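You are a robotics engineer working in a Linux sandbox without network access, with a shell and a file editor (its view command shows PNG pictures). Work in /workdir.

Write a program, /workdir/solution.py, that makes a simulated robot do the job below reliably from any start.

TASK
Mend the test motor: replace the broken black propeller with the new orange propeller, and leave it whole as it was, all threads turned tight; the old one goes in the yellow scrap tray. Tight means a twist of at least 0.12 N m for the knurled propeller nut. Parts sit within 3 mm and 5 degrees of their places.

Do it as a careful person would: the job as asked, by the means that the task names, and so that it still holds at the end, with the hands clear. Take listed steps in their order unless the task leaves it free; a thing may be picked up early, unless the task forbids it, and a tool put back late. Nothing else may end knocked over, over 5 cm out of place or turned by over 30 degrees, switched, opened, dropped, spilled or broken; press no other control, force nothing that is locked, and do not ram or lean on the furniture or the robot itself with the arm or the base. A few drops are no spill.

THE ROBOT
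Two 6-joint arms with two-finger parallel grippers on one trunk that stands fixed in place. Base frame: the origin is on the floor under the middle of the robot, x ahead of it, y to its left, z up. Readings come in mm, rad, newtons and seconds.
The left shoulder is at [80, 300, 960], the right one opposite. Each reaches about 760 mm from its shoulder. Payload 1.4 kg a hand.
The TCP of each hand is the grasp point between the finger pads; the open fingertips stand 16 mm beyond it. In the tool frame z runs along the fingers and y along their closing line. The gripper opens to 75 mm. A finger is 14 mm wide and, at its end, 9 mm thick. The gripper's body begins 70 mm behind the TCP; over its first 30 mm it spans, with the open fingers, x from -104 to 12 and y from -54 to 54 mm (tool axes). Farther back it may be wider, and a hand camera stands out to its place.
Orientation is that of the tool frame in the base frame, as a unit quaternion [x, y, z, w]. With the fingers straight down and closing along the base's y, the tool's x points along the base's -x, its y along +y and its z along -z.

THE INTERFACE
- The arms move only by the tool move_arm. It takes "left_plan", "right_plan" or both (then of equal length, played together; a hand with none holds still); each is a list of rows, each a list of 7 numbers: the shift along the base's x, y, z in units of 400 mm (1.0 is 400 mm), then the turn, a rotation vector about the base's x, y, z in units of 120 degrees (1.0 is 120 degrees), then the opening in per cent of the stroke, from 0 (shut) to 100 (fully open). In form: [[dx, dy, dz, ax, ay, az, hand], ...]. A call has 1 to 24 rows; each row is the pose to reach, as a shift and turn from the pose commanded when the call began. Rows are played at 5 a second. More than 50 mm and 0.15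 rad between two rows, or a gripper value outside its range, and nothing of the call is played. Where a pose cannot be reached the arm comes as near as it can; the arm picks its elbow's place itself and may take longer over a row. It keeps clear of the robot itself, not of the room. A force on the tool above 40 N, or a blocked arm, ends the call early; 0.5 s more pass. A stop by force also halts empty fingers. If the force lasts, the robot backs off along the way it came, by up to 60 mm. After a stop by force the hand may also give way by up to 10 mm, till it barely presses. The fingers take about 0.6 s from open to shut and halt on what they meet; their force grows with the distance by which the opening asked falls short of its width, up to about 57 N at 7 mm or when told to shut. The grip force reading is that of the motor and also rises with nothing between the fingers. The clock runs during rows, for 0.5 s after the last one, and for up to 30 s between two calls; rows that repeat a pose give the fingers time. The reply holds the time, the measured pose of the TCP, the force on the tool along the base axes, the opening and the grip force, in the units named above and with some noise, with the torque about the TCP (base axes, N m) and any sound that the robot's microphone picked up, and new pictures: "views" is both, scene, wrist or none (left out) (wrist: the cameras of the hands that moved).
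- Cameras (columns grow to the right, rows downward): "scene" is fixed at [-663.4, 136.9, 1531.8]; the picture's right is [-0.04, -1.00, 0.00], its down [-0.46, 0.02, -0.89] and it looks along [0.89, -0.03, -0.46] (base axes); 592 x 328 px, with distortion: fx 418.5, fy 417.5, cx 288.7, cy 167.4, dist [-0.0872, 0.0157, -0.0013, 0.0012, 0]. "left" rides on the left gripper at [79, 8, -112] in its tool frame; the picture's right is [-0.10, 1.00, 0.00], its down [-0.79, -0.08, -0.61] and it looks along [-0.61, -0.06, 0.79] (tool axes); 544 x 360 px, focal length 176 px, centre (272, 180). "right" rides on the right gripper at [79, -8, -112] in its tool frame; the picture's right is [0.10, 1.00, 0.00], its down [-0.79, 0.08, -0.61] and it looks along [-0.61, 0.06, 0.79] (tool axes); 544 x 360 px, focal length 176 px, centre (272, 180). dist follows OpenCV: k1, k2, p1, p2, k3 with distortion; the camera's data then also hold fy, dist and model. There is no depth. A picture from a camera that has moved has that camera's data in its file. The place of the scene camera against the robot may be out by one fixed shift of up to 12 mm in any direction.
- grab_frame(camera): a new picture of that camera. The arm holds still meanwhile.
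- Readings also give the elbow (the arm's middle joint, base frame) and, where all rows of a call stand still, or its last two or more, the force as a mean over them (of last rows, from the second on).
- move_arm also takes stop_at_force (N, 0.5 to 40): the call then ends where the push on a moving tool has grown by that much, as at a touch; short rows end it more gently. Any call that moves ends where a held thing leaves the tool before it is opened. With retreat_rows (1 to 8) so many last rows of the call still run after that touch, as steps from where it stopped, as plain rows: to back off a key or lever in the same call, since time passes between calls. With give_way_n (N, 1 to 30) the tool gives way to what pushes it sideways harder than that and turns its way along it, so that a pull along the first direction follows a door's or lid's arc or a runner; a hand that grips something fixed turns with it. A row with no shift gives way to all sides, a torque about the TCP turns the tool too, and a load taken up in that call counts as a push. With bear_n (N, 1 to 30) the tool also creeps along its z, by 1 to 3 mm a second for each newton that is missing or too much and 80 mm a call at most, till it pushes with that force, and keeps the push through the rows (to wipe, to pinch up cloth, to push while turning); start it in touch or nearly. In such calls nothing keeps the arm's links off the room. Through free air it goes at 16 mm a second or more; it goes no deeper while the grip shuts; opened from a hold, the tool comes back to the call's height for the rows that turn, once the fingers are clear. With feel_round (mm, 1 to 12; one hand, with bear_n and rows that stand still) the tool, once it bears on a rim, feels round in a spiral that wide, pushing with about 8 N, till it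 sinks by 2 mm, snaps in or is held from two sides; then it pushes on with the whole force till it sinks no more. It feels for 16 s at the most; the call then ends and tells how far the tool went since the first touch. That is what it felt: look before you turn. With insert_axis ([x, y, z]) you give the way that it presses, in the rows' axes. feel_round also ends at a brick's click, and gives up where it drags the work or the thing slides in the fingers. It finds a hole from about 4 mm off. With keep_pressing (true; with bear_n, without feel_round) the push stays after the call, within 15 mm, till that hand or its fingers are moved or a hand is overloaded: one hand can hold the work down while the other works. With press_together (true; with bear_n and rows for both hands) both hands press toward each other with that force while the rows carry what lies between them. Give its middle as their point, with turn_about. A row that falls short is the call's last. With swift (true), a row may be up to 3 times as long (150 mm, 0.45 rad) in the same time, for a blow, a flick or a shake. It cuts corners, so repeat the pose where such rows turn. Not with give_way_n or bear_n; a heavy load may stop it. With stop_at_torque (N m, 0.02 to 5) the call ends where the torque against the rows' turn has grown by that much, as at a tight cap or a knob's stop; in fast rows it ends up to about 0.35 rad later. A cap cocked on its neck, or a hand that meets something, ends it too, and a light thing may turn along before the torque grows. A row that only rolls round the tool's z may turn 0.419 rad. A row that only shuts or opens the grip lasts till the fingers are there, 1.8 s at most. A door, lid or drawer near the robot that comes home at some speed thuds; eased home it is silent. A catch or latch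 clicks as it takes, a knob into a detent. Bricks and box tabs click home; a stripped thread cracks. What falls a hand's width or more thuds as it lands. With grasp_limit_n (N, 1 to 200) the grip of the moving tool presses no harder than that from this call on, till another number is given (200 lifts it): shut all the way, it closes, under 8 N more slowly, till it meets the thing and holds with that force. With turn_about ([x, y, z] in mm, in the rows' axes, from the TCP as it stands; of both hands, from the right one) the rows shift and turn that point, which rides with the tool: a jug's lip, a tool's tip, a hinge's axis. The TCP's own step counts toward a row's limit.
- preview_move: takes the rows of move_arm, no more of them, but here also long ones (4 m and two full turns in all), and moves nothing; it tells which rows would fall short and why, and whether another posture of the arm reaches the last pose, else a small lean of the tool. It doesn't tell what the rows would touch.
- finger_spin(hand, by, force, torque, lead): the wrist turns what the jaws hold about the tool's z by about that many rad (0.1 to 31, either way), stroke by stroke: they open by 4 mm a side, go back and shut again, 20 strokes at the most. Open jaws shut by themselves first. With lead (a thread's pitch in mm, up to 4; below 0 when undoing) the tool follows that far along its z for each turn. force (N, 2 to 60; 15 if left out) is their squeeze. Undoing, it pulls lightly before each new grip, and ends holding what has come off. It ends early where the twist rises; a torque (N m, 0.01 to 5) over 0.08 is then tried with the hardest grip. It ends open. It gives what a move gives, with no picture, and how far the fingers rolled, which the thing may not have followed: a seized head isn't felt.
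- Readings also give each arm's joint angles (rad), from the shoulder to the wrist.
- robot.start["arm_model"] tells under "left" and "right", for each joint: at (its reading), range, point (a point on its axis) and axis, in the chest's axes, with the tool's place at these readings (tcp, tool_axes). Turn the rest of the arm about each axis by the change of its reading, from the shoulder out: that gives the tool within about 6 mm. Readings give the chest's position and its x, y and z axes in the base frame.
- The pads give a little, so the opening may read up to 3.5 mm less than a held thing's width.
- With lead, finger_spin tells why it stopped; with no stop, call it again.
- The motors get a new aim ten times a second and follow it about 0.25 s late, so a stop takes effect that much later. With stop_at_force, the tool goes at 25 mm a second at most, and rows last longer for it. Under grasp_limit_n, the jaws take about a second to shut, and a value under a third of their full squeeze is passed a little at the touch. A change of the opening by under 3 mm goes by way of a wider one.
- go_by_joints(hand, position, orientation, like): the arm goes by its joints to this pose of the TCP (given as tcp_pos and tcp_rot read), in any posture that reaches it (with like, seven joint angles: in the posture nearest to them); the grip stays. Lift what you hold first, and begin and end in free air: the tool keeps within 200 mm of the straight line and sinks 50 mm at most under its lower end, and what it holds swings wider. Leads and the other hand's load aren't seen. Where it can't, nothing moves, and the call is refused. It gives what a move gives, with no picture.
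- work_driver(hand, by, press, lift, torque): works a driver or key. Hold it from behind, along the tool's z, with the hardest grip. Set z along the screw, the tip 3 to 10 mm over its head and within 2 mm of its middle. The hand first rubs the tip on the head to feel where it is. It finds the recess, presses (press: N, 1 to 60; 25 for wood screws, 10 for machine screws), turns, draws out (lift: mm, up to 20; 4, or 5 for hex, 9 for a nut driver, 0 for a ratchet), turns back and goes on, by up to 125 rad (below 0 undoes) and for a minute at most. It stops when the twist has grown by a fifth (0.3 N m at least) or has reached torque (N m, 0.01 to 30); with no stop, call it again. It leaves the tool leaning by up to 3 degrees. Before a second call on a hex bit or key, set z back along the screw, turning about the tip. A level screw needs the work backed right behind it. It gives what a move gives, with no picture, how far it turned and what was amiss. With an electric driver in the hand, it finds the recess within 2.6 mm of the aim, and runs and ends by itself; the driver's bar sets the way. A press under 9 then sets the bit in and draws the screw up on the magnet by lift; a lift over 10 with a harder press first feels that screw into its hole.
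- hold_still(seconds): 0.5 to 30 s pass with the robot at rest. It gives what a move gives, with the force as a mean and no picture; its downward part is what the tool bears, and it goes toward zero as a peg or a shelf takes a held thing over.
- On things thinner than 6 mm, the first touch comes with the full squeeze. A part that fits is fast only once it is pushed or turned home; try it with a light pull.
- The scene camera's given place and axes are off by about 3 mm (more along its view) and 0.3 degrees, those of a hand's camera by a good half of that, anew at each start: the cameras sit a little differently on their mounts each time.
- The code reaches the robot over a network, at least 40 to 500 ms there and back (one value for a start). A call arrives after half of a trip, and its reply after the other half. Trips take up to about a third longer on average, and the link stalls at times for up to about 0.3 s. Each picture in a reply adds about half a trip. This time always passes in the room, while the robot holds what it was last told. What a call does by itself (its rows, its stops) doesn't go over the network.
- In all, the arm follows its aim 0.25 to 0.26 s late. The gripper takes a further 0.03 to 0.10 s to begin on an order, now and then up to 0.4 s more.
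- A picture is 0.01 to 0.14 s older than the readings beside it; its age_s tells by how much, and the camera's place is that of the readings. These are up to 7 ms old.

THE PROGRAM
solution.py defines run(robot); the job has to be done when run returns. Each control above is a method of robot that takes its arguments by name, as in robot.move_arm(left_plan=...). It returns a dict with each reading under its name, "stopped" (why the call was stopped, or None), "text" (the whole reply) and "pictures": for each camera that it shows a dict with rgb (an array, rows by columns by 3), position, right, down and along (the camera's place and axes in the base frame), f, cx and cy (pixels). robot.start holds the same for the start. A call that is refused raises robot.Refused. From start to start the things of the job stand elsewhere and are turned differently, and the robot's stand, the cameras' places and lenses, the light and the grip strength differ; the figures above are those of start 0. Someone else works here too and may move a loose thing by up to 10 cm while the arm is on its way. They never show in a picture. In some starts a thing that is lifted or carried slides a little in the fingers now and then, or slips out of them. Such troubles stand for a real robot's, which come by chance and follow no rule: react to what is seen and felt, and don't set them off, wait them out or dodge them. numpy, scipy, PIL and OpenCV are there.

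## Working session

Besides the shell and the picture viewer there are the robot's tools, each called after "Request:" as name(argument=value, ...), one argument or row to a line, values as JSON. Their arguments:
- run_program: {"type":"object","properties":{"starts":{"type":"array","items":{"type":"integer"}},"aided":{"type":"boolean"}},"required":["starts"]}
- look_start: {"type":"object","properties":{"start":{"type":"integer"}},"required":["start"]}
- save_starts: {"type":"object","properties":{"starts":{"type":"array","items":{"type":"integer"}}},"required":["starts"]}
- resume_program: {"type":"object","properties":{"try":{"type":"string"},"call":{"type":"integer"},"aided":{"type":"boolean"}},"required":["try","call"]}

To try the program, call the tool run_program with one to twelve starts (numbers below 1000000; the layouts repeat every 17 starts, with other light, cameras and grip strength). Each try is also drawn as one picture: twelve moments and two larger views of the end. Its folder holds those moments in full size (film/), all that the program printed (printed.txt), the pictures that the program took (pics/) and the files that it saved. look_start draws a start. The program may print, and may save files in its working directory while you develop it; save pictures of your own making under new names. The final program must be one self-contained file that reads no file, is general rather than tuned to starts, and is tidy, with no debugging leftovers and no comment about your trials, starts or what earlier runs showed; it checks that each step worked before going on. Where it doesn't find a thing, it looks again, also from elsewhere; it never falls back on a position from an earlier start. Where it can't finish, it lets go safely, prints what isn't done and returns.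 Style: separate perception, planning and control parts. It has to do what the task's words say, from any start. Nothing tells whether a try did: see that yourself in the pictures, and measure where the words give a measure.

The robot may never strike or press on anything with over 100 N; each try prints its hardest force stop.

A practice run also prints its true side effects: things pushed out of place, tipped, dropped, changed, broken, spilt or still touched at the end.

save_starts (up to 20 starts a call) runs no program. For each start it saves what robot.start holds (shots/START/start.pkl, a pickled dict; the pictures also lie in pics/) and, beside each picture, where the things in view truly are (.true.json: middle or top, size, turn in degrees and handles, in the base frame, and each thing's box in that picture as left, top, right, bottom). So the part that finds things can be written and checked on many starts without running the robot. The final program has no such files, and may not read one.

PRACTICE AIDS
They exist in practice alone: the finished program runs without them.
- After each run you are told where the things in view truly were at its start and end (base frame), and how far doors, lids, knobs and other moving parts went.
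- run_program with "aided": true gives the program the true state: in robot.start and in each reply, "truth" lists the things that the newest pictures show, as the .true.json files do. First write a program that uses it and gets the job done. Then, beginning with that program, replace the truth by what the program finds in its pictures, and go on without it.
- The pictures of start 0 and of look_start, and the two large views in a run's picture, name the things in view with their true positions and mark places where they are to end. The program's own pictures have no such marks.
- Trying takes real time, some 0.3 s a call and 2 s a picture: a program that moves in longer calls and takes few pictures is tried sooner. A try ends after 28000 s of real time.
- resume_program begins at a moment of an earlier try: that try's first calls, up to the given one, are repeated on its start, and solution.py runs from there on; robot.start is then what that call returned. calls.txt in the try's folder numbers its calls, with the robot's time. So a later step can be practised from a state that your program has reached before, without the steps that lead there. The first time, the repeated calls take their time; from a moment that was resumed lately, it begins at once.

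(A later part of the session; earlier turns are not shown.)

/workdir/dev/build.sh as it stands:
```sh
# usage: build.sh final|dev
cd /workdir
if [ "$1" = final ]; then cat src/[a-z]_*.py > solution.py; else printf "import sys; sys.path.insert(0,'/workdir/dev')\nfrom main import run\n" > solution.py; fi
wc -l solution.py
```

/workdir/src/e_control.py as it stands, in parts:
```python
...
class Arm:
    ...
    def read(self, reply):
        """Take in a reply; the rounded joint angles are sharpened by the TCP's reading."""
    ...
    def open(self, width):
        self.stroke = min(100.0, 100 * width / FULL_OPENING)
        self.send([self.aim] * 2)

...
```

```bash
cd /workdir && cat src/d_planning.py src/e_control.py
```

```text
# =============================================================================
# Planning
# =============================================================================

# A way to take hold of a part. With a `square` grip it can go straight onto the shaft.
Grip = namedtuple("Grip", "tool opening width square")

PAD = np.array([0.0, 0.0, 10.0])
STROKE = 1.6
RIGHTS_ITSELF = 0.72


def hover(tool, height):
    """A pose on the way to or from a grip: straight above it at first, then back along the fingers."""
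    return raised(tool, min(height, 22)) @ pose(-UP * max(height - 22, 0))


def gap(points, frame, shape):
    """The least distance from some points to the boxes round a shape's pieces."""
    points = carry(inverse(frame), points)
    return min(norm(points - np.clip(points, piece.points.min(0), piece.points.max(0))).min() for piece in shape)


def pitched(tool, angle):
    """A tool pose swung about the line along which the pads close."""
    return tool @ pose(PAD, turn([0, angle, 0])) @ pose(-PAD)


def on_shaft(place):
    return norm(place[:2, 3]) < 4 and place[2, 3] > 90


def on_holder(place):
    return abs(place[2, 3] - HOLDER_HEIGHT) < 9 and tilt(place) < 0.15


def in_tray(place, tray):
    points = carry(inverse(tray) @ place, OLD.points)
    return (np.abs(points) < [126, 50, 45]).all() and points[:, 2].mean() < 25


class Planner:
    """Chooses grips, viewpoints and places to set things down, for one arm."""

    def __init__(self, arm, table, places):
        self.arm, self.places, self.table, self.holder = arm, places, table, None
        self.room = CELL * cv2.distanceTransform(table.astype(np.uint8), cv2.DIST_L2, 5)

    @cached_property
    def unknown(self):
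        """How deep each cell lies in what is neither bare table nor one of the job's things."""
        unknown = ~self.table
        for place, shape in [(np.eye(4), STAND)] + [(place, part.shape) for part, place in self.places.items()]:
            unknown &= footprint(place, shape, len(GRID)) > 45
        return CELL * cv2.distanceTransform(unknown.astype(np.uint8), cv2.DIST_L2, 5)

    @cached_property
    def margin(self):
        """How far each cell lies from the table's edge and from other people's things."""
        return CELL * cv2.distanceTransform((self.unknown < 8).astype(np.uint8), cv2.DIST_L2, 5)

    def known(self, place):
        return self.unknown[cells_of(place[:3, 3])] < 10

    def overhang(self, tool, opening):
        """How far the low parts of the hand reach over what is not known."""
        hand = carry(tool, hand_points(opening))
        return self.unknown[cells_of(hand[hand[:, 2] < 110])].max(initial=0)

    def yaw(self, place=(0, 0, 0)):
        """The heading of the arm's plane through a place."""
        return heading(self.arm.outward(place))

    def obstacles(self, but):
        things = [(np.eye(4), STAND), (self.arm.calibration.trunk, ROBOT_FRONT)]
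        if self.holder is not None:
            things.append((self.holder, HOLDER))
        return things + [(place, TRAY_WALLS if part is TRAY else part.shape)
                         for part, place in self.places.items() if part is not but]

    def clearance(self, tool, opening, part):
        """How near the hand comes to anything but `part` on its way to a pose."""
        hand = hand_points(opening)
        points = np.concatenate([carry(hover(tool, height), hand) for height in (0, 15, 35, 60, 90, 120)])
        return min(gap(points, place, shape) for place, shape in self.obstacles(part))

    def reach(self, tool, point):
        """The pose leaned about a point of the tool until it is in easy reach, and a cost; or None."""
        joints = self.arm.solve(hover(tool, 40), margin=0.05)
        if joints is None:
            return None, np.inf
        axes = self.arm.calibration.tool(joints)[:3, :3]
        leaned = pose(carry(tool, point) - axes @ point, axes)
        cost = 60 * angle_between(tool, leaned) + 12 * max(0, 1.1 - joints[2]) + abs(joints[5]) ** 2
        return leaned, cost

    # ---- grips

    def grips(self, part, place):
        """Grips on a part, before reach and clearance are looked at, each with a cost."""
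        upright = tilt(place) < (0.07 if part.period else 0.5)
        frame = level(place[:3, 3], heading(place[:, 0])) if upright else place
        if part.period:
            bodies = [] if on_holder(place) else [frame @ grasp(UP * part.hold, yaw) for yaw in (0, np.pi)]
        elif upright:
            yaws = self.yaw(place[:3, 3]) + np.linspace(-2, 2, 17)
            bodies = [grasp(place[:3, 3] + UP * part.hold, yaw) for yaw in yaws]
        else:
            pad = carry(place, UP * min(part.middle[2], part.hold - PAD[2]))
            bodies = [grasp(pad, heading(place[:, 2]) + yaw) @ pose(-PAD) for yaw in (0, np.pi)]
        pitches = [0] if on_shaft(place) else [0, -0.35, 0.45] if upright else [0, -0.25, -0.45, 0.3, 0.6, 0.8]
        for tool, pitch, play in product(bodies, pitches, (19, 10)):
            square = upright and not pitch
            yield Grip(pitched(tool, pitch), part.width + play, part.width, square), 19 - play + 40 * (not square)
        if part.period and not on_shaft(place):
            for side, station, yaw, pitch in product((0, np.pi), (48, 34, 66), (0, np.pi), (0, -0.25, 0.25, 0.5)):
                blade = frame @ level(0, side) @ pose([station, 0, BLADE_HEIGHT], turn([BLADE_PITCH, 0, 0]))
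                tool = pitched(blade @ grasp(0, yaw) @ pose(-PAD), pitch)
                yield Grip(tool, 42, 19.5, False), 30 + abs(station - 48) + 25 * abs(pitch)

    def grip(self, part, place):
        """The best grip on a part, or None."""
        floor = min(carry(place, part.points)[:, 2].min(), 5 if on_holder(place) else np.inf) + 1
        chosen, least = None, np.inf
        for grip, cost in sorted(self.grips(part, place), key=lambda option: option[1]):
            tool, strain = self.reach(grip.tool, PAD) if cost < least else (None, np.inf)
            if cost + strain >= least:
                continue
            lift = max(0, floor - carry(tool, hand_points(grip.opening))[:, 2].min())
            tool, skew = raised(tool, lift), norm(np.cross(tool[:3, 1], grip.tool[:3, 1]))
            square = grip.square and angle_between(tool, grip.tool) < 0.02
            clearance = self.clearance(tool, grip.opening, part)
            cost += (strain + 4 * lift + 30 * (square != grip.square) + 600 * max(0, skew - 0.13)
                     + 3 * max(0, 12 - clearance) + 0.4 * self.overhang(tool, grip.opening))
            if tilt(place) > 0.5:
                cost += 150 * tilt(self.righted(part, inverse(tool) @ place, grip.opening))
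            if cost < least and clearance > 0 and lift < 6:
                chosen, least = grip._replace(tool=tool, square=square), cost
        return chosen

    # ---- places

    def righted(self, part, hold, opening):
        """The most upright pose in which a part held at `hold` can be set on the table."""
        pitch, hand = np.arctan2(hold[0, 2], -hold[2, 2]), hand_points(opening)
        for angle in np.arange(0, abs(pitch) + 0.04, 0.04):
            rest = part.resting(turn(-np.sign(pitch) * angle * hold[1, :3]))
            if carry(rest @ inverse(hold), hand[hand[:, 2] < -10])[:, 2].min() > 3:
                break
        return rest

    def spot(self, part, hold, opening):
        """Where on the bare table to set down a part that the hand holds at `hold`, or None.

        It is to stand there so that it can be gripped squarely. What lay on its side
        and cannot be righted from this hold is laid down so that it can be from the next.
        """
        rest = self.righted(part, hold, opening)
        lying = tilt(rest) > RIGHTS_ITSELF
        if lying:
            rest = part.resting(turn(unit(rotvec(rest[:3, :3])) * part.topple))
        cells = GRID[::6, ::6][(self.room[::6, ::6] > 25) & (norm(GRID[::6, ::6]) < 230)]
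        away, options = cells - self.arm.shoulder[:2], []
        for yaw in np.radians(np.arange(0, 360, 15)):
            outline = cells_of(cells[:, None] + carry(level(0, yaw) @ rest, part.points[::3])[:, :2])
            room, margin = self.room[outline].min(1), self.margin[outline].min(1)
            wrist = np.abs(wrap(heading(np.cross(level(0, yaw)[:3, :3] @ (rest @ inverse(hold))[:3, 1], UP))
                                - heading(away.T)))
            costs = (0.4 * norm(cells) - np.minimum(room, 50) - 0.7 * np.minimum(margin, 100)
                     + np.maximum(np.abs(norm(away) - 340) - 60, 0) + 5 * wrist ** 2)
            fit = (room > 10) & (wrist < (np.pi if tilt(rest) > 0.1 else 2))
            options += [(cost, *cell, yaw) for cost, cell in zip(costs[fit], cells[fit])]
        for _, x, y, yaw in sorted(options):
            place = level([x, y, 0], yaw) @ rest
            tool = place @ inverse(hold)
            if (self.overhang(tool, opening) < 15
                    and min(gap(carry(place, part.points), *thing) for thing in self.obstacles(part)) > 25
                    and self.arm.solve(hover(tool, 40), lean=0, margin=0.05) is not None
                    and self.clearance(tool, opening, part) > 12):
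                grip = self.grip(part, place if lying else level([x, y, 0], yaw))
                if grip and (grip.square or lying and tilt(
                        self.righted(part, inverse(grip.tool) @ place, grip.opening)) < RIGHTS_ITSELF - 0.05):
                    return place
        return None

    def over_tray(self, hold, opening):
        """The tool's pose for leaving the old propeller in the tray, as low as may be; or None."""
        chosen, least = None, np.inf
        for along, yaw, roll in product((-20, 0, 20), (0, np.pi), (0, -0.3, 0.3, -0.55, 0.55)):
            place = self.places[TRAY] @ level([along, 0, 0], yaw) @ pose([-11, 0, 0], turn([roll, 0, 0]))
            tool, cost = self.reach(place @ inverse(hold), hold[:3, 3])
            cost = 0.3 * cost + 20 * abs(roll) + 0.1 * abs(along)
            if cost >= least:
                continue
            points = np.r_[carry(tool @ hold, OLD.points), carry(tool, hand_points(opening))]
            tool = raised(tool, TRAY_FLOOR + 2 - points[:, 2].min())
            while cost + (tool @ hold)[2, 3] < min(least, 100):
                if self.clearance(tool, opening, OLD) > 6:
                    chosen, least = tool, cost + (tool @ hold)[2, 3]
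                tool = raised(tool, 3)
        return chosen

    def mounting_yaw(self, part, hold, yaws, former=None):
        """Of the yaws that a held part may have on the shaft, one that is easy for the arm and near its `former`."""
        def cost(yaw):
            strain = self.reach(level(UP * part.seat, yaw) @ inverse(hold), PAD)[1]
            return strain if former is None else strain + 6 * abs(wrap(yaw - former))
        return min(yaws, key=cost)

    def viewpoints(self, places):
        """Poses from which the hand's camera sees all round some places."""
        for place in places:
            outward = self.arm.outward(place)
            for back, side in ((0, -1.2), (0, 1.2), (0, 0), (100, 0), (100, 1.4), (100, -1.4)):
                point = np.r_[place[:2], 190 + 0.2 * back] - back * outward
                if 200 < norm((point - self.arm.shoulder)[:2]) < 520:
                    yield grasp(point, heading(outward) + side)


# =============================================================================
# Control
# =============================================================================

class Trouble(Exception):
    """A step of the job could not be done."""


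class Arm:
    """Moves one arm in the calibrated frame, making up for the friction of its joints.

    A joint comes to rest short of its aim by `band` on the side it came from, and
    off by a slowly changing `bias`; both are learned from the moves in free air.
    """

    STIFFNESS = np.array([80, 80, 80, 10, 10, 10.0])
    BACKLASH = np.array([0.002, 0, 0, 0, 0, 0])
    ROW_SHIFT, ROW_TURN, MOST_ROWS = 48.0, 0.145, 24

    def __init__(self, robot, side):
        self.robot, self.side = robot, side
        self.chain = Chain(robot.start, side)
        picture = robot.start["pictures"][side]
        given = inverse(self.chain.pose(self.chain.home)) @ camera_pose(picture)
        self.mount = measure_mount(picture, given, side, robot.start[side + "_opening"])
        self.calibration = Calibration(self.chain, self.mount)
        self.aim, self.bias, self.lean = self.chain.home, np.zeros(6), np.zeros(6)
        self.motors, self.slack = self.chain.home, np.zeros(6)
        self.band = np.array([6, 12, 11, 7, 6, 7]) * 1e-3
        self.stroke, self.sounds = 100.0, ""
        self.read(robot.start)

    # ---- readings

    def read(self, reply):
        """Take in a reply; the rounded joint angles are sharpened by the TCP's reading."""
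        self.reply = reply
        self.sounds += str(reply.get("heard", ""))
        motors = np.array(reply[self.side + "_joint angles"])[Chain.JOINTS]
        tool, jacobian = self.chain.motion(motors)
        shift, miss = jacobian[:3], reply[self.side + "_tcp_pos"] - tool[:3, 3]
        motors += shift.T @ np.linalg.solve(shift @ shift.T + 200 ** 2 * np.eye(3), miss)
        self.slack = np.clip(self.slack + motors - self.motors, -self.BACKLASH, self.BACKLASH)
        self.motors = motors

    @property
    def joints(self):
        return self.motors - self.slack

    @property
    def tool(self):
        return self.calibration.tool(self.joints)

    @property
    def opening(self):
        return self.reply[self.side + "_opening"]

    @property
    def twist(self):
        """The torque that the tool bears about the vertical, in N m."""
        return self.reply[self.side + "_moment"][2]

    @property
    def shoulder(self):
        return carry(self.calibration.base, self.chain.points[0])

    def outward(self, place):
        """The level direction from the shoulder to a place."""
        return unit((np.asarray(place) - self.shoulder) * [1, 1, 0])

    def leaned(self, tool, angle):
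        """A tool pose with the fingers swung away from the shoulder."""
        return pose(tool[:3, 3], turn(np.cross(self.outward(tool[:3, 3]), UP) * angle) @ tool[:3, :3])

    def solve(self, goal, near=None, lean=0.9, margin=0.025):
        """The joint readings for a pose, leaned by as little as it takes and `lean` at most, or None."""
        near, angle = self.chain.home if near is None else near, 0.0
        while angle <= lean:
            joints = self.calibration.joints(self.leaned(goal, angle), near)
            lack = 0.2 if joints is None else margin - self.chain.margin(joints)
            if lack <= 0:
                return joints
            angle += np.clip(0.4 * lack, 0.003, 0.08)
        return None

    def posture(self, goal, near=None):
        """Like `solve`, for a pose that has to be in reach."""
        joints = self.solve(goal, near)
        if joints is None:
            raise Trouble("a pose is out of reach")
        return joints

    # ---- commands

    def send(self, aims, **options):
        """Play a list of joint aims, in as many rows and calls as they need."""
        frames, postures = [self.chain.pose(self.aim)], [self.aim]
        for aim in aims:
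            aim = np.clip(aim, self.chain.limits[:, 0] + 0.005, self.chain.limits[:, 1] - 0.005)
            step, last = twist(inverse(frames[-1]) @ self.chain.pose(aim)), postures[-1]
            count = int(max(norm(step[:3]) / self.ROW_SHIFT, norm(step[3:]) / self.ROW_TURN) * 1.02) + 1
            for share in np.arange(1, count + 1) / count:
                postures.append(last + share * (aim - last))
                frames.append(self.chain.pose(postures[-1]))
        for first in range(0, len(frames) - 1, self.MOST_ROWS):
            origin, *batch = frames[first:first + self.MOST_ROWS + 1]
            rows = [[*(frame - origin)[:3, 3] / 400,
                     *rotvec(frame[:3, :3] @ origin[:3, :3].T) / np.radians(120), self.stroke]
                    for frame in batch]
            try:
                self.read(self.robot.move_arm(**{self.side + "_plan": np.array(rows).tolist()}, **options))
            except self.robot.Refused as refusal:
                raise Trouble(f"a move was refused ({refusal})") from None
            self.aim = postures[first + len(batch)]
            if self.reply["stopped"]:
                self.aim, self.lean = self.joints + self.bias, np.zeros(6)
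                raise Trouble(f"the arm was stopped ({self.reply['stopped']})")

    def follow(self, path, free=True, load=np.zeros(6)):
        """Pass through a list of joint readings; `load` is a joint torque to add on top."""
        aims, last = [], self.joints
        for joints in path:
            moving = np.abs(joints - last) > 0.0007
            self.lean = np.where(moving, np.sign(joints - last), self.lean)
            last = np.where(moving, joints, last)
            aims.append(joints + self.bias + self.band * self.lean + load / self.STIFFNESS)
        before = self.joints
        self.send(aims + aims[-1:])
        swept = np.ptp([before, *path], axis=0) > 0.01
        self.slack = np.where(swept, self.BACKLASH * self.lean, self.slack)
        if free:
            short = np.clip(path[-1] - self.joints, -0.015, 0.015)
            self.bias = self.bias + 0.35 * short
            learn = 0.15 * (np.abs(self.joints - before) > 0.003)
            self.band = np.clip(self.band + learn * short * self.lean, 0.002, 0.025)

    def trace(self, course, count):
        """Joint readings along a course, a function from 0..1 to poses, easing in and out."""
        shares = np.arange(1, count + 1) / count
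        if count > 2:
            shares = np.r_[shares[0] / 2, shares[:-1], 1 - shares[0] / 3, 1]
        path = [self.joints]
        for share in shares:
            path.append(self.posture(course(share), path[-1]))
        return path[1:]

    def move(self, goal, step=25.0, **options):
        """Go straight to a pose, by `step` a row."""
        start = self.tool
        count = int(max(norm((goal - start)[:3, 3]) / step, angle_between(start, goal) / 0.13)) + 1
        self.follow(self.trace(lambda share: between(start, goal, share), count), **options)

    def screw(self, start, angle, rise, **options):
        """From the pose `start`, turn about the shaft while rising. Gives the pose aimed at."""
        def course(share):
            return level(UP * rise * share, angle * share) @ start
        self.follow(self.trace(course, int(abs(angle) / 0.13) + 1), **options)
        return course(1)

    def swing(self, joints, pace=0.1):
        """Go to a posture by the joints."""
        start = self.joints
        count = int(np.max(np.abs(joints - start) * [1, 1, 1, 0.7, 0.7, 0.7]) / pace) + 1
        shares = np.r_[0.4, np.arange(1, count), count - 0.3, count] / count
        self.follow([start + share * (joints - start) for share in shares])

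    def settle(self, goal, point=(0, 0, 0), across=0.5, along=1.2, askew=0.02, tries=25):
        """Bring a point that rides with the tool to where it is at `goal`, with the lightest joints that can."""
        axes = self.calibration.tool(self.posture(goal, self.joints))[:3, :3]
        limits = np.array([across, across, along, askew, askew, askew])
        for _ in range(tries):
            tool = self.tool
            miss = np.r_[carry(goal, point) - carry(tool, point), rotvec(axes @ tool[:3, :3].T)] / limits
            if max(norm(miss[:2]), abs(miss[2]), norm(miss[3:])) < 1 and not self.lean[1]:
                return True
            slopes = self.calibration.slopes(self.joints)[:, :6]
            slopes[:3] += np.cross(slopes[3:].T, carry(tool, point)).T
            slopes /= limits[:, None]
            for movers in ([3, 4, 5], [0, 3, 4, 5], [2, 3, 4, 5], [0, 2, 3, 4, 5], [0, 1, 2, 3, 4, 5]):
                joints = self.joints.copy()
                joints[movers] += np.linalg.lstsq(slopes[:, movers], miss, rcond=None)[0]
                if norm(miss - slopes @ (joints - self.joints)) < 0.8 and self.chain.margin(joints) > 0.01:
                    break
            self.lean = np.zeros(6)
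            self.follow([joints])
        return False

    def torques(self, force=(0, 0, 0), moment=(0, 0, 0)):
        """The joint torques with which the tool exerts a force (N) and a moment (N m)."""
        jacobian = self.chain.motion(self.joints + self.calibration.offsets)[1]
        axes = self.calibration.base[:3, :3].T
        return jacobian[:3].T @ axes @ force / 1000 + jacobian[3:].T @ axes @ moment

    def heard(self, sound):
        """Whether a sound was picked up since the last asking."""
        sounds, self.sounds = self.sounds, ""
        return sound in sounds

    def relax(self):
        """Stop pushing on anything."""
        self.lean = np.zeros(6)
        self.follow([self.joints], free=False)

    def open(self, width):
        self.stroke = min(100.0, 100 * width / FULL_OPENING)
        self.send([self.aim] * 2)

    def shut(self, force):
        self.stroke = 0.0
        self.send([self.aim] * 2, grasp_limit_n=force)

    def snapshot(self):
        """A picture from the hand, at rest."""
        self.send([self.aim], views="wrist")
        view = View(self.reply["pictures"][self.side], self.tool @ self.mount)
        view.hide_hand(self.tool, self.side, self.opening)
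        return view
```

```bash
cd /workdir && cat src/f_job.py
```

```text
# =============================================================================
# The job
# =============================================================================

class Hand:
    """The working arm's skills, and what it knows of where the parts are."""

    TRAVEL_HEIGHT = 182.0

    def __init__(self, arm):
        self.arm, self.planner = arm, None
        self.places = {part: level(UP * part.seat) for part in (NUT, CONE)}
        self.held = self.hold = self.grip = None
        self.lost = set()

    # ---- seeing

    def shapes(self, but=None):
        """The parts at their places, as things that hide others."""
        if self.held:
            self.places[self.held] = self.arm.tool @ self.hold
        return [piece for part, place in self.places.items() if part not in (but, TRAY)
                for piece in placed(place, plain(part.shape))]

    def look(self):
        """Take a picture, and correct the calibration by it if the stand is in sight."""
        arm = self.arm
        view, doubt = arm.snapshot(), arm.calibration.doubt(arm.joints)
        shape = STAND + self.shapes()
        if self.held is not CONE and on_shaft(self.places[CONE]):
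            shape += placed(self.places[CONE], CONE.shape)
        match = view.fit(np.eye(4), shape, doubt)
        if match.score < 0.7:
            match = best([match, view.fit(np.eye(4), shape, 4 * doubt, view.slide(np.eye(4), shape, 25), (8, 5, 3, 2))])
        view.shows_stand = match.score > 0.6 and match.count > 30
        if view.shows_stand:
            arm.calibration.add(arm.joints, view.camera, match)
            view.camera = arm.tool @ arm.mount
        return view

    def sees(self, view, part):
        """Whether a part is about where it was; its place is brought up to date."""
        place = self.places[part]
        if on_shaft(place):
            doubt = spread(0.3, 0.3, 2, 0.01, 0.01, 0.1)
        else:
            doubt = in_own_axes(place, spread(6, 6, 3 if part.period else 0.5, 0.02, 0.02, 0.1))
        match = recognise(view, part, place, doubt)
        if match.score > 0.55:
            self.places[part] = level(place[:3, 3], heading(match.pose[:, 0])) if on_shaft(place) else match.pose
        return match.score > 0.55

    def sees_seated(self, part):
        """Whether a new picture shows a part at its height on the shaft."""
        place = level(UP * part.seat, heading(self.places[part][:, 0]))
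        match = recognise(self.look(), part, place, spread(0.3, 0.3, 3, 0.01, 0.01, 0.1))
        return match.score > 0.5 and match.pose[2, 3] < part.seat + 3.5

    def seek(self, part, views=()):
        """Look round for a part until two pictures agree on where it is."""
        last = self.places.get(part, np.eye(4))
        views, viewpoints = list(views), self.planner.viewpoints([np.zeros(3), last[:3, 3]])
        while True:
            match = search(views, part) if len(views) > 1 else Match(None)
            if match.score > 0.8 or match.score > 0.6 and (part not in self.places or self.planner.known(match.pose)):
                break
            viewpoint = next(viewpoints, None)
            if viewpoint is None:
                raise Trouble(f"the {part.name} is nowhere to be seen")
            self.travel(viewpoint)
            views = views[-5:] + [self.look()]
        place = self.places[part] = match.pose
        if on_shaft(place):
            height = np.clip(place[2, 3], NUT.seat, THREAD_TOP) if part is NUT else part.seat
            self.places[part] = level(UP * height, heading(place[:, 0]))
        elif part is NEW and on_holder(place):
            self.planner.holder = level([*place[:2, 3], 0], heading(place[:, 0]))

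    def has_moved(self, view):
        """Whether a part has left its place on the table; if so it is found again."""
        for part, place in self.places.items():
            if part not in (self.held, OLD) and not on_shaft(place) and view.lacks(part, place, STAND + self.shapes(part)):
                self.seek(part, [view])
                return True
        return False

    @property
    def holds(self):
        return self.held is not None and abs(self.arm.opening - self.grip.width + 1) < 4

    def check_hold(self):
        if not self.holds:
            raise Trouble(f"the {self.held.name} is not between the fingers")

    def measure_hold(self):
        """See how the held part lies in the fingers."""
        view = self.look()
        self.check_hold()
        if self.held.period:
            doubt = spread(2, 0.5, 1.5, 0.015, 0.04, 0.03)
        else:
            doubt = spread(2, 0.5, 0.5, 0.015, 0.02, 0.015)
        match = view.fit(self.arm.tool @ self.hold, self.held.shape, doubt, None, (8, 5, 3, 2, 2))
        if match.score > 0.4:
            self.hold = inverse(self.arm.tool) @ match.pose
        return view

    @property
    def height(self):
        """Of the held part's underside."""
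        return (self.arm.tool @ self.hold)[2, 3]

    # ---- moving things

    def travel(self, goal):
        """Go to a pose, over the top of everything unless it is close by."""
        arm = self.arm
        if norm((goal - arm.tool)[:2, 3]) > 25 or angle_between(goal, arm.tool) > 0.3:
            if arm.tool[2, 3] < self.TRAVEL_HEIGHT - 10:
                arm.move(raised(arm.tool, self.TRAVEL_HEIGHT - arm.tool[2, 3]))
            arm.swing(arm.posture(raised(goal, max(0, self.TRAVEL_HEIGHT - goal[2, 3]))))
        if norm((goal - arm.tool)[:3, 3]) > 5:
            arm.move(goal)

    def approach(self, part, higher):
        """Bring the open fingers round a part. Gives the grip, or None if things have moved meanwhile."""
        first = self.places[part]
        grip = self.planner.grip(part, first)
        if grip is None:
            raise Trouble(f"there is no way to grip the {part.name}")
        tool = grip.tool
        for height in (45, 18):
            self.travel(hover(tool, height))
            self.arm.open(grip.opening)
            view = self.look()
            if self.has_moved(view):
                return None
            if not self.sees(view, part) and not on_shaft(first):
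                self.seek(part, [view])
                return None
            place = self.places[part]
            if norm((place - first)[:3, 3]) > 12:
                return None
            axis = 2 if part.topple else 0
            turned = wrap(heading(place[:, axis]) - heading(first[:, axis])) if abs(first[2, axis]) < 0.7 else 0
            tool = level(carry(place, part.middle), turned) @ pose(-carry(first, part.middle)) @ grip.tool
        self.arm.move(raised(tool, higher + 3), 6)
        self.arm.settle(raised(tool, higher), PAD, *((0.8, 1.2) if grip.square else (2, 2)))
        return grip

    def take_hold(self, part, grip):
        """Shut the fingers on a part."""
        self.arm.shut(part.squeeze)
        place = self.places[part]
        if grip.square:
            place = level(place[:3, 3], heading(-self.arm.tool[:, 0] if part is NUT else place[:, 0]))
        self.held, self.grip, self.hold = part, grip, inverse(self.arm.tool) @ place
        self.hold[1, 3] *= not grip.square

    def lift(self):
        """Draw the held part straight up and clear of what it stood on."""
        start, before = self.arm.tool, self.height
        rise = max(SHAFT_TOP + 15 - before, 12) if on_shaft(start @ self.hold) else 22
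        self.arm.move(raised(start, rise), 3, free=False)
        if self.height < before + rise - 10:
            self.let_go()
            raise Trouble("a part does not come off")
        self.arm.move(hover(start, max(rise + 5, 45)), 10)
        self.measure_hold()

    def pick_up(self, part):
        higher = 0.0
        for _ in range(6):
            grip = self.approach(part, higher)
            if grip is None:
                continue
            self.take_hold(part, grip)
            if self.holds:
                self.lift()
                return
            higher += 1.5 if self.arm.opening > grip.width else -1.0
            self.held = None
            self.arm.open(grip.opening)
        raise Trouble(f"the {part.name} cannot be got hold of")

    def let_go(self):
        if self.held:
            self.places[self.held], self.held = self.arm.tool @ self.hold, None
        self.arm.relax()
        self.arm.open(self.grip.opening)

    def put_down(self):
        """Set the held part on a free spot of the table."""
        part = self.held
        for _ in range(3):
            place = self.planner.spot(part, self.hold, self.grip.opening)
            if place is None:
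                raise Trouble(f"there is no room for the {part.name}")
            self.travel(hover(place @ inverse(self.hold), 35))
            if not self.has_moved(self.measure_hold()):
                break
        tool = place @ inverse(self.hold)
        tool = raised(tool, max(0, -carry(tool, hand_points(self.grip.width))[:, 2].min()))
        self.travel(hover(tool, 22))
        self.arm.move(raised(tool, 6), 6)
        self.arm.move(raised(tool, -4), 2, free=False)
        self.check_hold()
        self.let_go()
        self.arm.move(hover(tool, 22), 8)
        self.arm.move(hover(tool, 45))
        self.places[part] = level([*self.places[part][:2, 3], 0], heading(self.places[part][:, 0]))
        view = self.look()
        if tilt(place) > 0.3 or not self.sees(view, part):
            self.seek(part, [view])

    def fetch(self, part):
        """Pick a part up squarely, by way of the table if the first grip cannot be square."""
        for _ in range(4):
            self.pick_up(part)
            if self.grip.square:
                return
            self.put_down()
        raise Trouble(f"the {part.name} cannot be gripped squarely")

    # ---- work on the shaft

    def aim_at_shaft(self, place):
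        """Hold the part at a place just over the shaft. Gives the tool's pose."""
        if self.height > place[2, 3] + 9 or norm(self.arm.tool[:2, 3]) > 20:
            self.travel(raised(place, SHAFT_TOP + 20 - place[2, 3]) @ inverse(self.hold))
            self.measure_hold()
            self.arm.move(raised(place, 3) @ inverse(self.hold), 6)
        if not self.measure_hold().shows_stand:
            raise Trouble("the motor is not in sight")
        tool = place @ inverse(self.hold)
        self.arm.settle(tool, self.hold[:3, 3], along=1.8)
        return tool

    def push_down(self, tool, height):
        """From a pose over the shaft, aim the held part's underside at a height."""
        self.arm.move(raised(tool, height - (tool @ self.hold)[2, 3]), 2, free=False)
        self.check_hold()

    def thread_on(self, yaw, rim):
        """Lower the held part until its hole is well past a rim on the shaft. Gives the pose it started from."""
        for offset in ((0, 0), (0, 0), (1.2, 0), (-1.2, 0), (0, 1.2), (0, -1.2), (0, 0), (2.4, 0), (-2.4, 0),
                       (1.2, 1.2), (-1.2, -1.2), (1.2, -1.2), (-1.2, 1.2)):
            tool = self.aim_at_shaft(level(UP * (rim + 4), yaw) @ pose([*offset, 0]))
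            self.push_down(tool, rim - 7)
            if self.height < rim - 3:
                self.push_down(tool, rim - 14)
                if self.height < rim - 7:
                    return tool
            elif not self.held.period:
                self.hold = self.hold @ pose(UP * (rim - self.height))
            self.arm.move(raised(tool, rim + 7 - (tool @ self.hold)[2, 3]), 3, free=False)
        raise Trouble(f"the {self.held.name} does not go onto the shaft")

    def regrip_nut(self, yaw, squeeze=NUT.squeeze):
        """Take hold of the nut on the shaft with the hand at a yaw. Gives the tool's pose."""
        arm = self.arm
        tool = grasp(UP * (self.places[NUT][2, 3] + NUT.hold), yaw)
        if norm((tool - arm.tool)[:3, 3]) > 10:
            self.travel(raised(tool, 25))
            arm.open(NUT.width + 19)
            self.look()
            arm.move(raised(tool, 3), 6)
        else:
            now = self.planner.yaw() + wrap(heading(-arm.tool[:, 0]) - self.planner.yaw())
            arm.screw(grasp(tool[:3, 3], now), yaw - now, 0)
        self.look()
        arm.settle(tool, PAD, across=1.2, along=1.5)
        self.grip = Grip(tool, NUT.width + 19, NUT.width, True)
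        arm.shut(squeeze)
        self.held, self.hold = NUT, inverse(arm.tool) @ level(UP * self.places[NUT][2, 3], yaw)
        self.check_hold()
        return tool

    def release_nut(self, height):
        self.let_go()
        self.places[NUT] = level(UP * height)

    def recover(self):
        """After a mishap, get the hand empty and clear, and find the part that it held."""
        arm, part = self.arm, self.held
        if self.holds:
            self.lift()
            self.put_down()
            return
        if part:
            self.let_go()
            self.lost.add(part)
        if arm.tool[2, 3] < self.TRAVEL_HEIGHT:
            arm.move(hover(arm.tool, 40), 5, free=False)
        for part in list(self.lost):
            self.seek(part)
            self.lost.remove(part)

    def withdraw(self):
        """Take the open hand up and back, well clear of the work."""
        arm = self.arm
        if self.held:
            self.let_go()
        if arm.tool[2, 3] < self.TRAVEL_HEIGHT:
            arm.move(raised(arm.tool, self.TRAVEL_HEIGHT + 15 - arm.tool[2, 3]), 10, free=False)
        arm.open(FULL_OPENING)
        rest = arm.calibration.trunk @ pose([-50, 0, 110]) @ arm.chain.pose(arm.chain.home)
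        arm.swing(arm.posture(rest))


class Job:
    """The steps of the job. Each can be begun again from wherever a mishap has left the parts."""

    ATTEMPTS = 4
    TIGHT = 0.22

    def __init__(self, robot):
        self.arms = [Arm(robot, side) for side in ("left", "right")]
        self.hand = self.blade_yaw = None

    def steps(self):
        return [("find the motor, the tray and the new propeller", self.survey),
                ("take off the nose cone", self.take_off_cone),
                ("take off the nut", self.take_off_nut),
                ("put the old propeller in the tray", self.scrap_old),
                ("fit the new propeller", self.fit_new),
                ("put the nut on and tighten it", self.fit_nut),
                ("put the nose cone back", self.fit_cone)]

    def attempt(self, step):
        """Carry out a step, beginning again after a mishap. Tells whether it is done."""
        for mishaps in range(self.ATTEMPTS):
            try:
                if mishaps and self.hand and self.hand.planner:
                    self.hand.recover()
                step()
                return True
            except Trouble as trouble:
                print(f"Mishap: {trouble}.")
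        return False

    def finish(self):
        """Set down what may still be held and take the hand away."""
        for step in (self.hand.recover, self.hand.withdraw) if self.hand else ():
            try:
                step()
            except Trouble as trouble:
                print(f"Mishap: {trouble}.")

    def find_motor(self):
        """Look over the table with both hands. Gives the stand's pose in the base frame."""
        rests = [raised(arm.chain.pose(arm.chain.home), 60) for arm in self.arms]
        for arm, rest in zip(self.arms, rests):
            arm.calibration = Calibration(arm.chain, arm.mount)
            arm.swing(arm.posture(rest))
        for inward, distance in ((0.52, 350), (0.15, 350), (0.8, 350), (0.52, 260)):
            for arm, rest, sign in zip(self.arms, rests, (-1, 1)):
                place = np.r_[arm.shoulder[:2], 1010] + turn(UP * sign * inward) @ [distance, 0, 0]
                arm.swing(arm.posture(arm.leaned(grasp(place, sign * inward), 0.44)))
                match = find_stand(arm.snapshot())
                arm.swing(arm.posture(rest))
                if match.score > 0.7:
                    return match.pose
        raise Trouble("the motor is nowhere to be seen")

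    def survey(self):
        stand = self.find_motor()
        arm = min(self.arms, key=lambda arm: norm(arm.shoulder - stand[:3, 3]))
        outward = arm.outward(stand[:3, 3])
        arm.swing(arm.posture(arm.leaned(grasp(stand[:3, 3] + UP * 250 - 70 * outward, heading(outward)), 0.3)))
        view = arm.snapshot()
        match = find_stand(view)
        if match.score < 0.7:
            raise Trouble("the motor is not where it was seen")
        arm.calibration = Calibration(arm.chain, arm.mount, match.pose)
        arm.calibration.add(arm.joints, view.camera, match)
        hand = self.hand = Hand(arm)
        sights = [(view, arm.joints)]
        for side in (-1.2, 1.2, 0):
            arm.swing(arm.posture(grasp(UP * 192, heading(arm.outward(np.zeros(3))) + side)))
            sights.append((hand.look(), arm.joints))
        for view, joints in sights:
            view.camera = arm.calibration.tool(joints) @ arm.mount
        views = [view for view, _ in sights]
        old = find_on_shaft(views, OLD)
        if old.score < 0.5:
            raise Trouble("the old propeller is not on the motor")
        self.blade_yaw = heading(old.pose[:, 0])
        hand.places[OLD] = level(UP * OLD.seat, self.blade_yaw)
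        hand.planner = Planner(arm, bare_table(views), hand.places)
        hand.seek(NEW, views)
        hand.seek(TRAY, views)

    def take_off_cone(self):
        if on_shaft(self.hand.places[CONE]):
            self.hand.pick_up(CONE)
            self.hand.put_down()

    def take_off_nut(self):
        hand, arm = self.hand, self.hand.arm
        if not on_shaft(hand.places[NUT]):
            return
        rise = THREAD_PITCH * STROKE / np.pi
        for stroke in range(24):
            tool = hand.regrip_nut(hand.planner.yaw() - STROKE, NUT.squeeze if stroke else 60)
            height = hand.places[NUT][2, 3] + rise
            tool = arm.screw(tool, 2 * STROKE, rise, free=False)
            before = hand.height
            arm.move(raised(arm.tool, 6), 3, free=False)
            if hand.height > before + 2.5:
                hand.lift()
                hand.put_down()
                return
            hand.release_nut(height)
        raise Trouble("the nut does not come off")

    def scrap_old(self):
        hand, arm = self.hand, self.hand.arm
        if in_tray(hand.places[OLD], hand.places[TRAY]):
            return
        hand.pick_up(OLD)
        opening = hand.grip.width + 15
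        for height in (80, 45):
            tool = hand.planner.over_tray(hand.hold, opening)
            if tool is None:
                raise Trouble("the tray is out of reach")
            hand.travel(raised(tool, height))
            view = hand.measure_hold()
            if not hand.sees(view, TRAY):
                hand.seek(TRAY, [view])
        tool = hand.planner.over_tray(hand.hold, opening)
        hand.travel(raised(tool, 40))
        arm.move(raised(tool, 10), 10)
        arm.move(tool, 3, free=False)
        hand.grip = hand.grip._replace(opening=opening)
        hand.let_go()
        arm.move(hover(tool, 70), 12)
        place = hand.places[OLD]
        hand.places[OLD] = level([*place[:2, 3], TRAY_FLOOR], heading(place[:, 0]))
        view = hand.look()
        hand.sees(view, TRAY)
        if not hand.sees(view, OLD):
            hand.seek(OLD, [view])
        if not in_tray(hand.places[OLD], hand.places[TRAY]):
            raise Trouble("the old propeller is not in the tray")

    def fit_new(self):
        hand = self.hand
        if not (on_shaft(hand.places[NEW]) and hand.sees_seated(NEW)):
            hand.fetch(NEW)
            yaw = hand.planner.mounting_yaw(NEW, hand.hold, self.blade_yaw + np.array([0, np.pi]))
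            hand.push_down(hand.thread_on(yaw, SHAFT_TOP), NEW.seat - 5)
            hand.let_go()
            hand.places[NEW] = level(UP * NEW.seat, yaw)
            hand.arm.move(raised(hand.arm.tool, 40), 10)
            if not hand.sees_seated(NEW):
                raise Trouble("the new propeller is not on its seat")

    def fit_nut(self):
        hand = self.hand
        if not on_shaft(hand.places[NUT]):
            hand.fetch(NUT)
            hand.thread_on(hand.planner.yaw() + STROKE, SHAFT_TOP)
            hand.release_nut(THREAD_TOP)
        self.tighten_nut()
        hand.arm.move(raised(hand.arm.tool, 30), 10)
        if hand.places[NUT][2, 3] > NUT.seat + 3:
            self.take_off_nut()
            raise Trouble("the nut bound before it was down")
        if not hand.sees_seated(NUT):
            raise Trouble("the nut is not down on the propeller")

    def tighten_nut(self):
        """Turn the nut down until the twist is twice read `TIGHT` over that of free turning."""
        hand, arm = self.hand, self.hand.arm
        twists = [0.04]
        for _ in range(20):
            tool = hand.regrip_nut(hand.planner.yaw() + STROKE)
            height, idle = hand.places[NUT][2, 3], np.median(twists[:12])
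            count = 3 if height > NUT.seat + 2 else 14
            for _ in range(count):
                drop = THREAD_PITCH * STROKE / np.pi / count
                tool = arm.screw(tool, -2 * STROKE / count, -drop, free=False, load=arm.torques(-3 * UP))
                height = max(height - drop, NUT.seat)
                twists.append(arm.twist)
                if sum(twist > idle + self.TIGHT for twist in twists[-5:]) >= 2:
                    hand.release_nut(height)
                    return
            hand.release_nut(height)
        raise Trouble("the nut does not get tight")

    def fit_cone(self):
        hand, arm = self.hand, self.hand.arm
        hand.fetch(CONE)
        yaw = hand.planner.mounting_yaw(CONE, hand.hold, np.radians(np.arange(-180, 180, 15)), 0.0)
        arm.heard("snap")
        tool = hand.thread_on(yaw, NUT_TOP)
        for depth in (8, 13, 19, 26):
            hand.push_down(tool, CONE.seat - depth)
            if arm.heard("snap"):
                break
        else:
            raise Trouble("the nose cone does not snap home")
        hand.let_go()
        hand.places[CONE] = level(UP * CONE.seat, yaw)
        arm.move(raised(arm.tool, 45), 10)
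        if not hand.sees_seated(CONE):
            raise Trouble("the nose cone is not on its seat")


def run(robot):
    job = Job(robot)
    steps = job.steps()
    while steps and job.attempt(steps[0][1]):
        steps.pop(0)
    job.finish()
    for name, _ in steps:
        print(f"Not done: {name}.")
    if not steps:
        print("The motor is mended.")
```

```bash
cd /workdir && sh dev/build.sh final && python -c "import ast;ast.parse(open('solution.py').read())" && cat dev/lib.py dev/core.py dev/sw.py dev/rp.py dev/w2.py dev/ed.py
```

```text
1690 solution.py
import numpy as np, pickle, os
from scipy.spatial.transform import Rotation as Rot
DOWN=Rot.from_quat([0,1,0,0])
def rx(d): return Rot.from_euler('x',d,degrees=True)
def ry(d): return Rot.from_euler('y',d,degrees=True)
def rz(d): return Rot.from_euler('z',d,degrees=True)
class Log:
    """wraps the robot, pickles every reply"""
    def __init__(s,r): s.r=r; s.start=r.start; s.Refused=r.Refused; s.f=open('log.pkl','wb'); s.n=0; s.put('start',{},r.start)
    def put(s,name,kw,rep):
        s.last=rep;pickle.dump((name,kw,rep),s.f); s.f.flush()
    def __getattr__(s,name):
        def f(**kw):
            rep=getattr(s.r,name)(**kw); s.n+=1; s.put(name,kw,rep); return rep
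        return f
def load(d):
    out=[]
    with open(d+'/log.pkl','rb') as f:
        while True:
            try: out.append(pickle.load(f))
            except EOFError: return out
class Arm:
    def __init__(s,robot,side):
        s.r=robot;s.side=side;s.last=robot.start;s.open=min(100,s.last[side+'_opening']/0.75)
        s.cp=s.p.copy(); s.cR=s.R
    @property
    def p(s): return np.array(s.last[s.side+'_tcp_pos'])
    @property
    def R(s): return Rot.from_quat(s.last[s.side+'_tcp_rot'])
    def show(s,tag=''):
        L=s.last;k=s.side
        print(tag,'t',L['t'],'p',s.p,'err',(s.p-s.cp).round(1),np.degrees((s.R*s.cR.inv()).as_rotvec()).round(1),'F',L[k+'_contact_force'],'M',L[k+'_moment'],'op',L[k+'_opening'],L[k+'_grip_force'],L['stopped'])
    def extra(s):
        skip=('t:','left_','right_','chest','head','left joints','right joints','truth')
        return ' | '.join(l[:400] for l in s.last['text'].split('\n') if not l.startswith(skip))
    def play(s,poses,views=None,**k):
        rows=[list((np.array(p)-s.cp)/400)+list((R*s.cR.inv()).as_rotvec()/(2*np.pi/3))+[s.open] for p,R in poses]
        kw={s.side+'_plan':[[float(x) for x in r] for r in rows]}
        if views: kw['views']=views
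        s.last=s.r.move_arm(**kw,**k)
        s.cp=np.array(poses[-1][0],float); s.cR=poses[-1][1]
        return s.last
    def go(s,p,R=None,views=None,step=35,hold=0,tag='go',**k):
        R=s.cR if R is None else R
        d=np.array(p,float)-s.cp; w=(R*s.cR.inv()).as_rotvec()
        n=int(max(np.linalg.norm(d)/step,np.linalg.norm(w)/0.12))+1
        poses=[(s.cp+d*(i+1)/n,Rot.from_rotvec(w*(i+1)/n)*s.cR) for i in range(n)]
        poses+=[poses[-1]]*hold
        while len(poses)>24:
            s.play(poses[:24],**k); poses=poses[24:]
        s.play(poses,views,**k); s.show(tag)
        e=s.extra()
        if e: print('    ',e)
        return s.last
from kin import Kin,J,rodr
BAND=np.array([3,11,6.5,5.5,5,6])/1000
class TArm(Arm):
    """arm in the corrected frame"""
    def __init__(s,robot,side,off,start=None):
        super().__init__(robot,side); s.K=Kin(start or robot.start,side); s.off=np.radians(off)
    @property
    def q(s):
        q=np.array(s.last[s.side+'_joint angles'])[J]
        return q
    def pose(s): return s.K.fk(s.q+s.off)
    def show(s,tag=''):
        L=s.last;k=s.side;p,R=s.pose()
        print(tag,'t',L['t'],'p',p.round(1),'tilt',np.degrees(R[:2,2]).round(1),'yaw',round(np.degrees(np.arctan2(-R[1,0],-R[0,0])),1),'F',L[k+'_contact_force'],'M',L[k+'_moment'],'op',L[k+'_opening'],L[k+'_grip_force'],L['stopped'] or '')
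    def sync(s): s.cp,R=s.K.fk(s.q); s.cR=Rot.from_matrix(R)
    def to(s,p,R,views=None,tol=None,**k):
        q,e=s.K.ik(np.array(p,float),R.as_matrix(),s.q+s.off); q=q-s.off
        assert e<1 and s.K.margin(q).min()>0.02,(q,e)
        for i in range(12 if tol else 1):
            d=q-s.q
            pc,Rc=s.K.fk(q+BAND*np.clip(d/0.002,-1,1)*(1 if tol else 0))
            s.go(pc,Rot.from_matrix(Rc),views=None if tol else views,hold=1,tag=f'  to{i}',**k)
            if tol and np.linalg.norm(s.pose()[0]-p)<tol: break
        if tol and views: s.go(s.cp,views=views)
    def grip(s,mm,views=None,**k):
        s.open=mm/0.75; s.go(s.cp,hold=2,views=views,tag='grip',**k)
    def call(s,name,**k):
        s.last=getattr(s.r,name)(hand=s.side,**k); s.show(name); print('    ',s.extra()); s.sync(); return s.last
"""loads the src parts into one namespace, plus drawing helpers"""
import glob,pickle,sys
for _f in sorted(glob.glob('/workdir/src/[a-z]_*.py')): exec(compile(open(_f).read(),_f,'exec'))
from lib import load
np.set_printoptions(suppress=True,precision=2,linewidth=200)
def draw(view,items,s=4,pad=12,crop=None):
    uv=np.concatenate([view.project(carry(T,view.outline(T,sh)[0])) for T,sh in items]+[np.zeros((0,2))])
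    if len(uv) and not crop: x0,y0=np.maximum(uv.min(0).astype(int)-pad,0);x1,y1=uv.max(0).astype(int)+pad
    else: x0,y0,x1,y1=crop or (0,0,544,360)
    im=cv2.resize(view.rgb[y0:y1,x0:x1,::-1].copy(),None,fx=s,fy=s,interpolation=cv2.INTER_CUBIC)
    for u in uv: cv2.circle(im,tuple((((u-[x0,y0]+.5)*s-.5)*8).astype(int)),7,(0,255,0),-1,shift=3)
    return np.ascontiguousarray(im[::-1,::-1])
def label(im,t):
    cv2.putText(im,t,(3,14),0,0.5,(0,0,0),3);cv2.putText(im,t,(3,14),0,0.5,(0,255,255),1);return im
def sheet(ims,cols,path='/workdir/dev/m.png',size=None,labels=None):
    if size: ims=[cv2.resize(np.ascontiguousarray(i),None,fx=size/max(i.shape[:2]),fy=size/max(i.shape[:2]),interpolation=cv2.INTER_AREA) for i in ims]
    if labels: ims=[label(np.ascontiguousarray(i),str(t)) for i,t in zip(ims,labels)]
    H=max(i.shape[0] for i in ims);W=max(i.shape[1] for i in ims)
    ims=[cv2.copyMakeBorder(np.ascontiguousarray(i),0,H-i.shape[0],0,W-i.shape[1],0) for i in ims]
    while len(ims)%cols: ims.append(ims[0]*0)
    cv2.imwrite(path,np.vstack([np.hstack(ims[r:r+cols]) for r in range(0,len(ims),cols)]))
import sys; sys.path.insert(0,'/workdir/dev')
from main import *
def mk(d):
    v=View(dict(rgb=d['rgb'],f=d['f'],cx=d['c'][0]+.5,cy=d['c'][1]+.5),d['camera']);v.hidden=d['hidden'];v.shows_stand=d['stand'];return v
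if __name__=='__main__':
  for run in ('21','31','17','24'):
    C=pickle.load(open('/workdir/dev/cases_025_start%s.pkl'%run,'rb'))
    for part in (CONE,NUT,OLD,NEW):
        out=[]
        for kind,n,name,d,guess,tool,tr in C:
            if name!=part.name or tr is None or tr[2]<-5: continue
            v=mk(d);g=guess.copy();g[2,3]=tr[2]+(0.5 if part.period else 0)
            m=v.fit(g,part.shape,spread(2,2,.05,.02,.02,.05),reaches=(8,5,3,2,2),swell=(0,1))
            out.append('%s%d:%.2f'%(kind[0],g[2,3],m.swell)+('' if m.score>.6 else '?'))
        print(run,part.name,' '.join(out))
"""replay a logged run (same code!) with hooks: from rp import *; ...; replay(run)"""
import sys,os
sys.path.insert(0,'/workdir/dev')
import main
from main import *
class Fake:
    Refused=KeyError
    def __init__(s,d): s.L=load(d);s.start=s.L[0][2];s.i=0
    def move_arm(s,**k):
        s.i+=1;return s.L[s.i][2]
def P_(*a): print(*a,file=sys.stderr)
def replay(run):
    os.makedirs('/tmp/rp'+run,exist_ok=True);os.chdir('/tmp/rp'+run);ns={}
    exec(open('/workdir/runs/%s/solution.py'%run).read(),ns)
    try: ns['run'](Fake('/workdir/runs/'+run))
    except Exception as e: P_('ended',repr(e)[:80])
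from w1 import *
from main import ps,f1
for run in sorted(glob.glob('../runs/024_*'))[int(sys.argv[1]):int(sys.argv[2])]:
    a,V=loadviews(run);T=truths(run);t0=time.time();h=Hand(a);P=Planner(a,bare_table(V),h.places);h.planner=P;m=find_on_shaft(V,OLD);h.places[OLD]=level(UP*98,heading(m.pose[:,0]))
    n=T['orange propeller'];h.places[NEW]=raised(n,-5);P.holder=raised(n,-31);h.places[TRAY]=raised(T['yellow scrap tray'],-15)@level(0,np.pi/2)
    o='%.2f '%m.score+ps(m.pose)+run[-7:]+' '+a.side+' y0 %.0f'%np.degrees(P.yaw())
    def tl(t): return f1(t[:3,3])+' y%.0f l%.0f'%(np.degrees(heading(-t[:,0])),180-np.degrees(tilt(t)))
    for part in(CONE,NUT,OLD,NEW):
        g=P.grip(part,h.places[part]);o+='\n   %s %s'%(part.name[:4],g and tl(g.tool));hold=inverse(g.tool)@(h.places[part] if part.period else level(h.places[part][:3,3],heading(-g.tool[:,0])))
        if part is OLD: t=P.over_tray(hold,33);o+=' tray '+tl(t);h.places[OLD]=t@hold
        else:
            s=P.spot(part,hold,g.opening);o+=' spot '+(s is not None and tl(s@inverse(hold)) or 'NONE')
            if s is not None: h.places[part]=s
    print(o.replace('.0',''),'%.1fs'%(time.time()-t0))
def sub(p,*pairs):
    import glob
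    p=glob.glob('/workdir/src/'+p+'*.py')[0];s=open(p).read()
    for a,b in pairs:
        assert s.count(a)==1,(p,a,s.count(a));s=s.replace(a,b)
    open(p,'w').write(s)
def cut(p,a,b,new):
    import glob
    p=glob.glob('/workdir/src/'+p+'*.py')[0];s=open(p).read();assert s.count(a)==1,(a,s.count(a));i=s.index(a);j=s.index(b,i+1) if b else len(s)
    open(p,'w').write(s[:i]+new+s[j:])
```

Request:
run_program(
  starts=[62],
)

```text
start 62: the program ran to its end; ended at 915 s after 519 calls; force stops 0; side effects: none; picture: runs/032_start62/film.png
truly, at the start (base frame, mm): orange propeller middle [609.0, -56.0, 771.0], turned -107.0 degrees; red nose cone middle [450.0, -60.0, 871.0], turned -90.0 degrees; broken black propeller middle [450.0, -50.0, 843.0], turned -90.0 degrees; scrap tray top [500.0, 150.0, 744.0], turned -90.0 degrees; yellow servo middle [555.0, -340.0, 763.0], turned -93.0 degrees; plywood deck middle [425.0, -470.0, 781.0], turned -90.0 degrees; green servo middle [555.0, -400.0, 763.0], turned -88.0 degrees; yellow scrap tray middle [500.0, 150.0, 755.0], turned -90.0 degrees; red servo middle [555.0, -460.0, 763.0], turned -86.0 degrees; white servo horn middle [640.0, -345.0, 757.0], turned -90.0 degrees; white servo horn middle [640.0, -400.0, 757.0], turned -90.0 degrees; horn holder middle [640.0, -400.0, 748.0], turned -90.0 degrees; white servo horn middle [640.0, -455.0, 757.0], turned -90.0 degrees; propeller holder middle [609.0, -56.0, 759.0], turned -107.0 degrees; black clamp strap middle [595.0, -560.0, 747.0], turned -87.0 degrees; blue radio battery middle [390.0, -645.0, 752.0], turned -85.0 degrees
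truly, at the end (base frame, mm): orange propeller middle [609.0, -56.0, 771.0], turned -107.0 degrees; knurled propeller nut middle [450.0, -60.0, 861.0], turned -95.0 degrees; red nose cone middle [446.0, -195.0, 761.0], turned -61.0 degrees; broken black propeller middle [450.0, -50.0, 843.0], turned -90.0 degrees; scrap tray top [500.0, 150.0, 744.0], turned -90.0 degrees; yellow scrap tray middle [500.0, 150.0, 755.0], turned -90.0 degrees; plywood deck middle [425.0, -470.0, 781.0], turned -90.0 degrees; yellow servo middle [555.0, -340.0, 763.0], turned -93.0 degrees; green servo middle [555.0, -400.0, 763.0], turned -88.0 degrees; red servo middle [555.0, -460.0, 763.0], turned -86.0 degrees; white servo horn middle [640.0, -345.0, 757.0], turned -90.0 degrees; white servo horn middle [640.0, -400.0, 757.0], turned -90.0 degrees; horn holder middle [640.0, -400.0, 748.0], turned -90.0 degrees; white servo horn middle [640.0, -455.0, 757.0], turned -90.0 degrees; blue radio battery middle [390.0, -645.0, 752.0], turned -85.0 degrees; grey receiver middle [460.0, -645.0, 752.0], turned -94.0 degrees
Mishap: the arm was stopped (stopped in row 6 (right hand): the held thing left the tool; the commanded pose is now the measured one).
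Mishap: the arm was stopped (stopped in row 14 (right hand): the held thing left the tool; the commanded pose is now the measured one).
Mishap: the black propeller cannot be got hold of.
Mishap: the black propeller cannot be got hold of.
Mishap: the black propeller cannot be got hold of.
Mishap: the black propeller cannot be got hold of.
Not done: put the old propeller in the tray.
Not done: fit the new propeller.
Not done: put the nut on and tighten it.
Not done: put the nose cone back.
```

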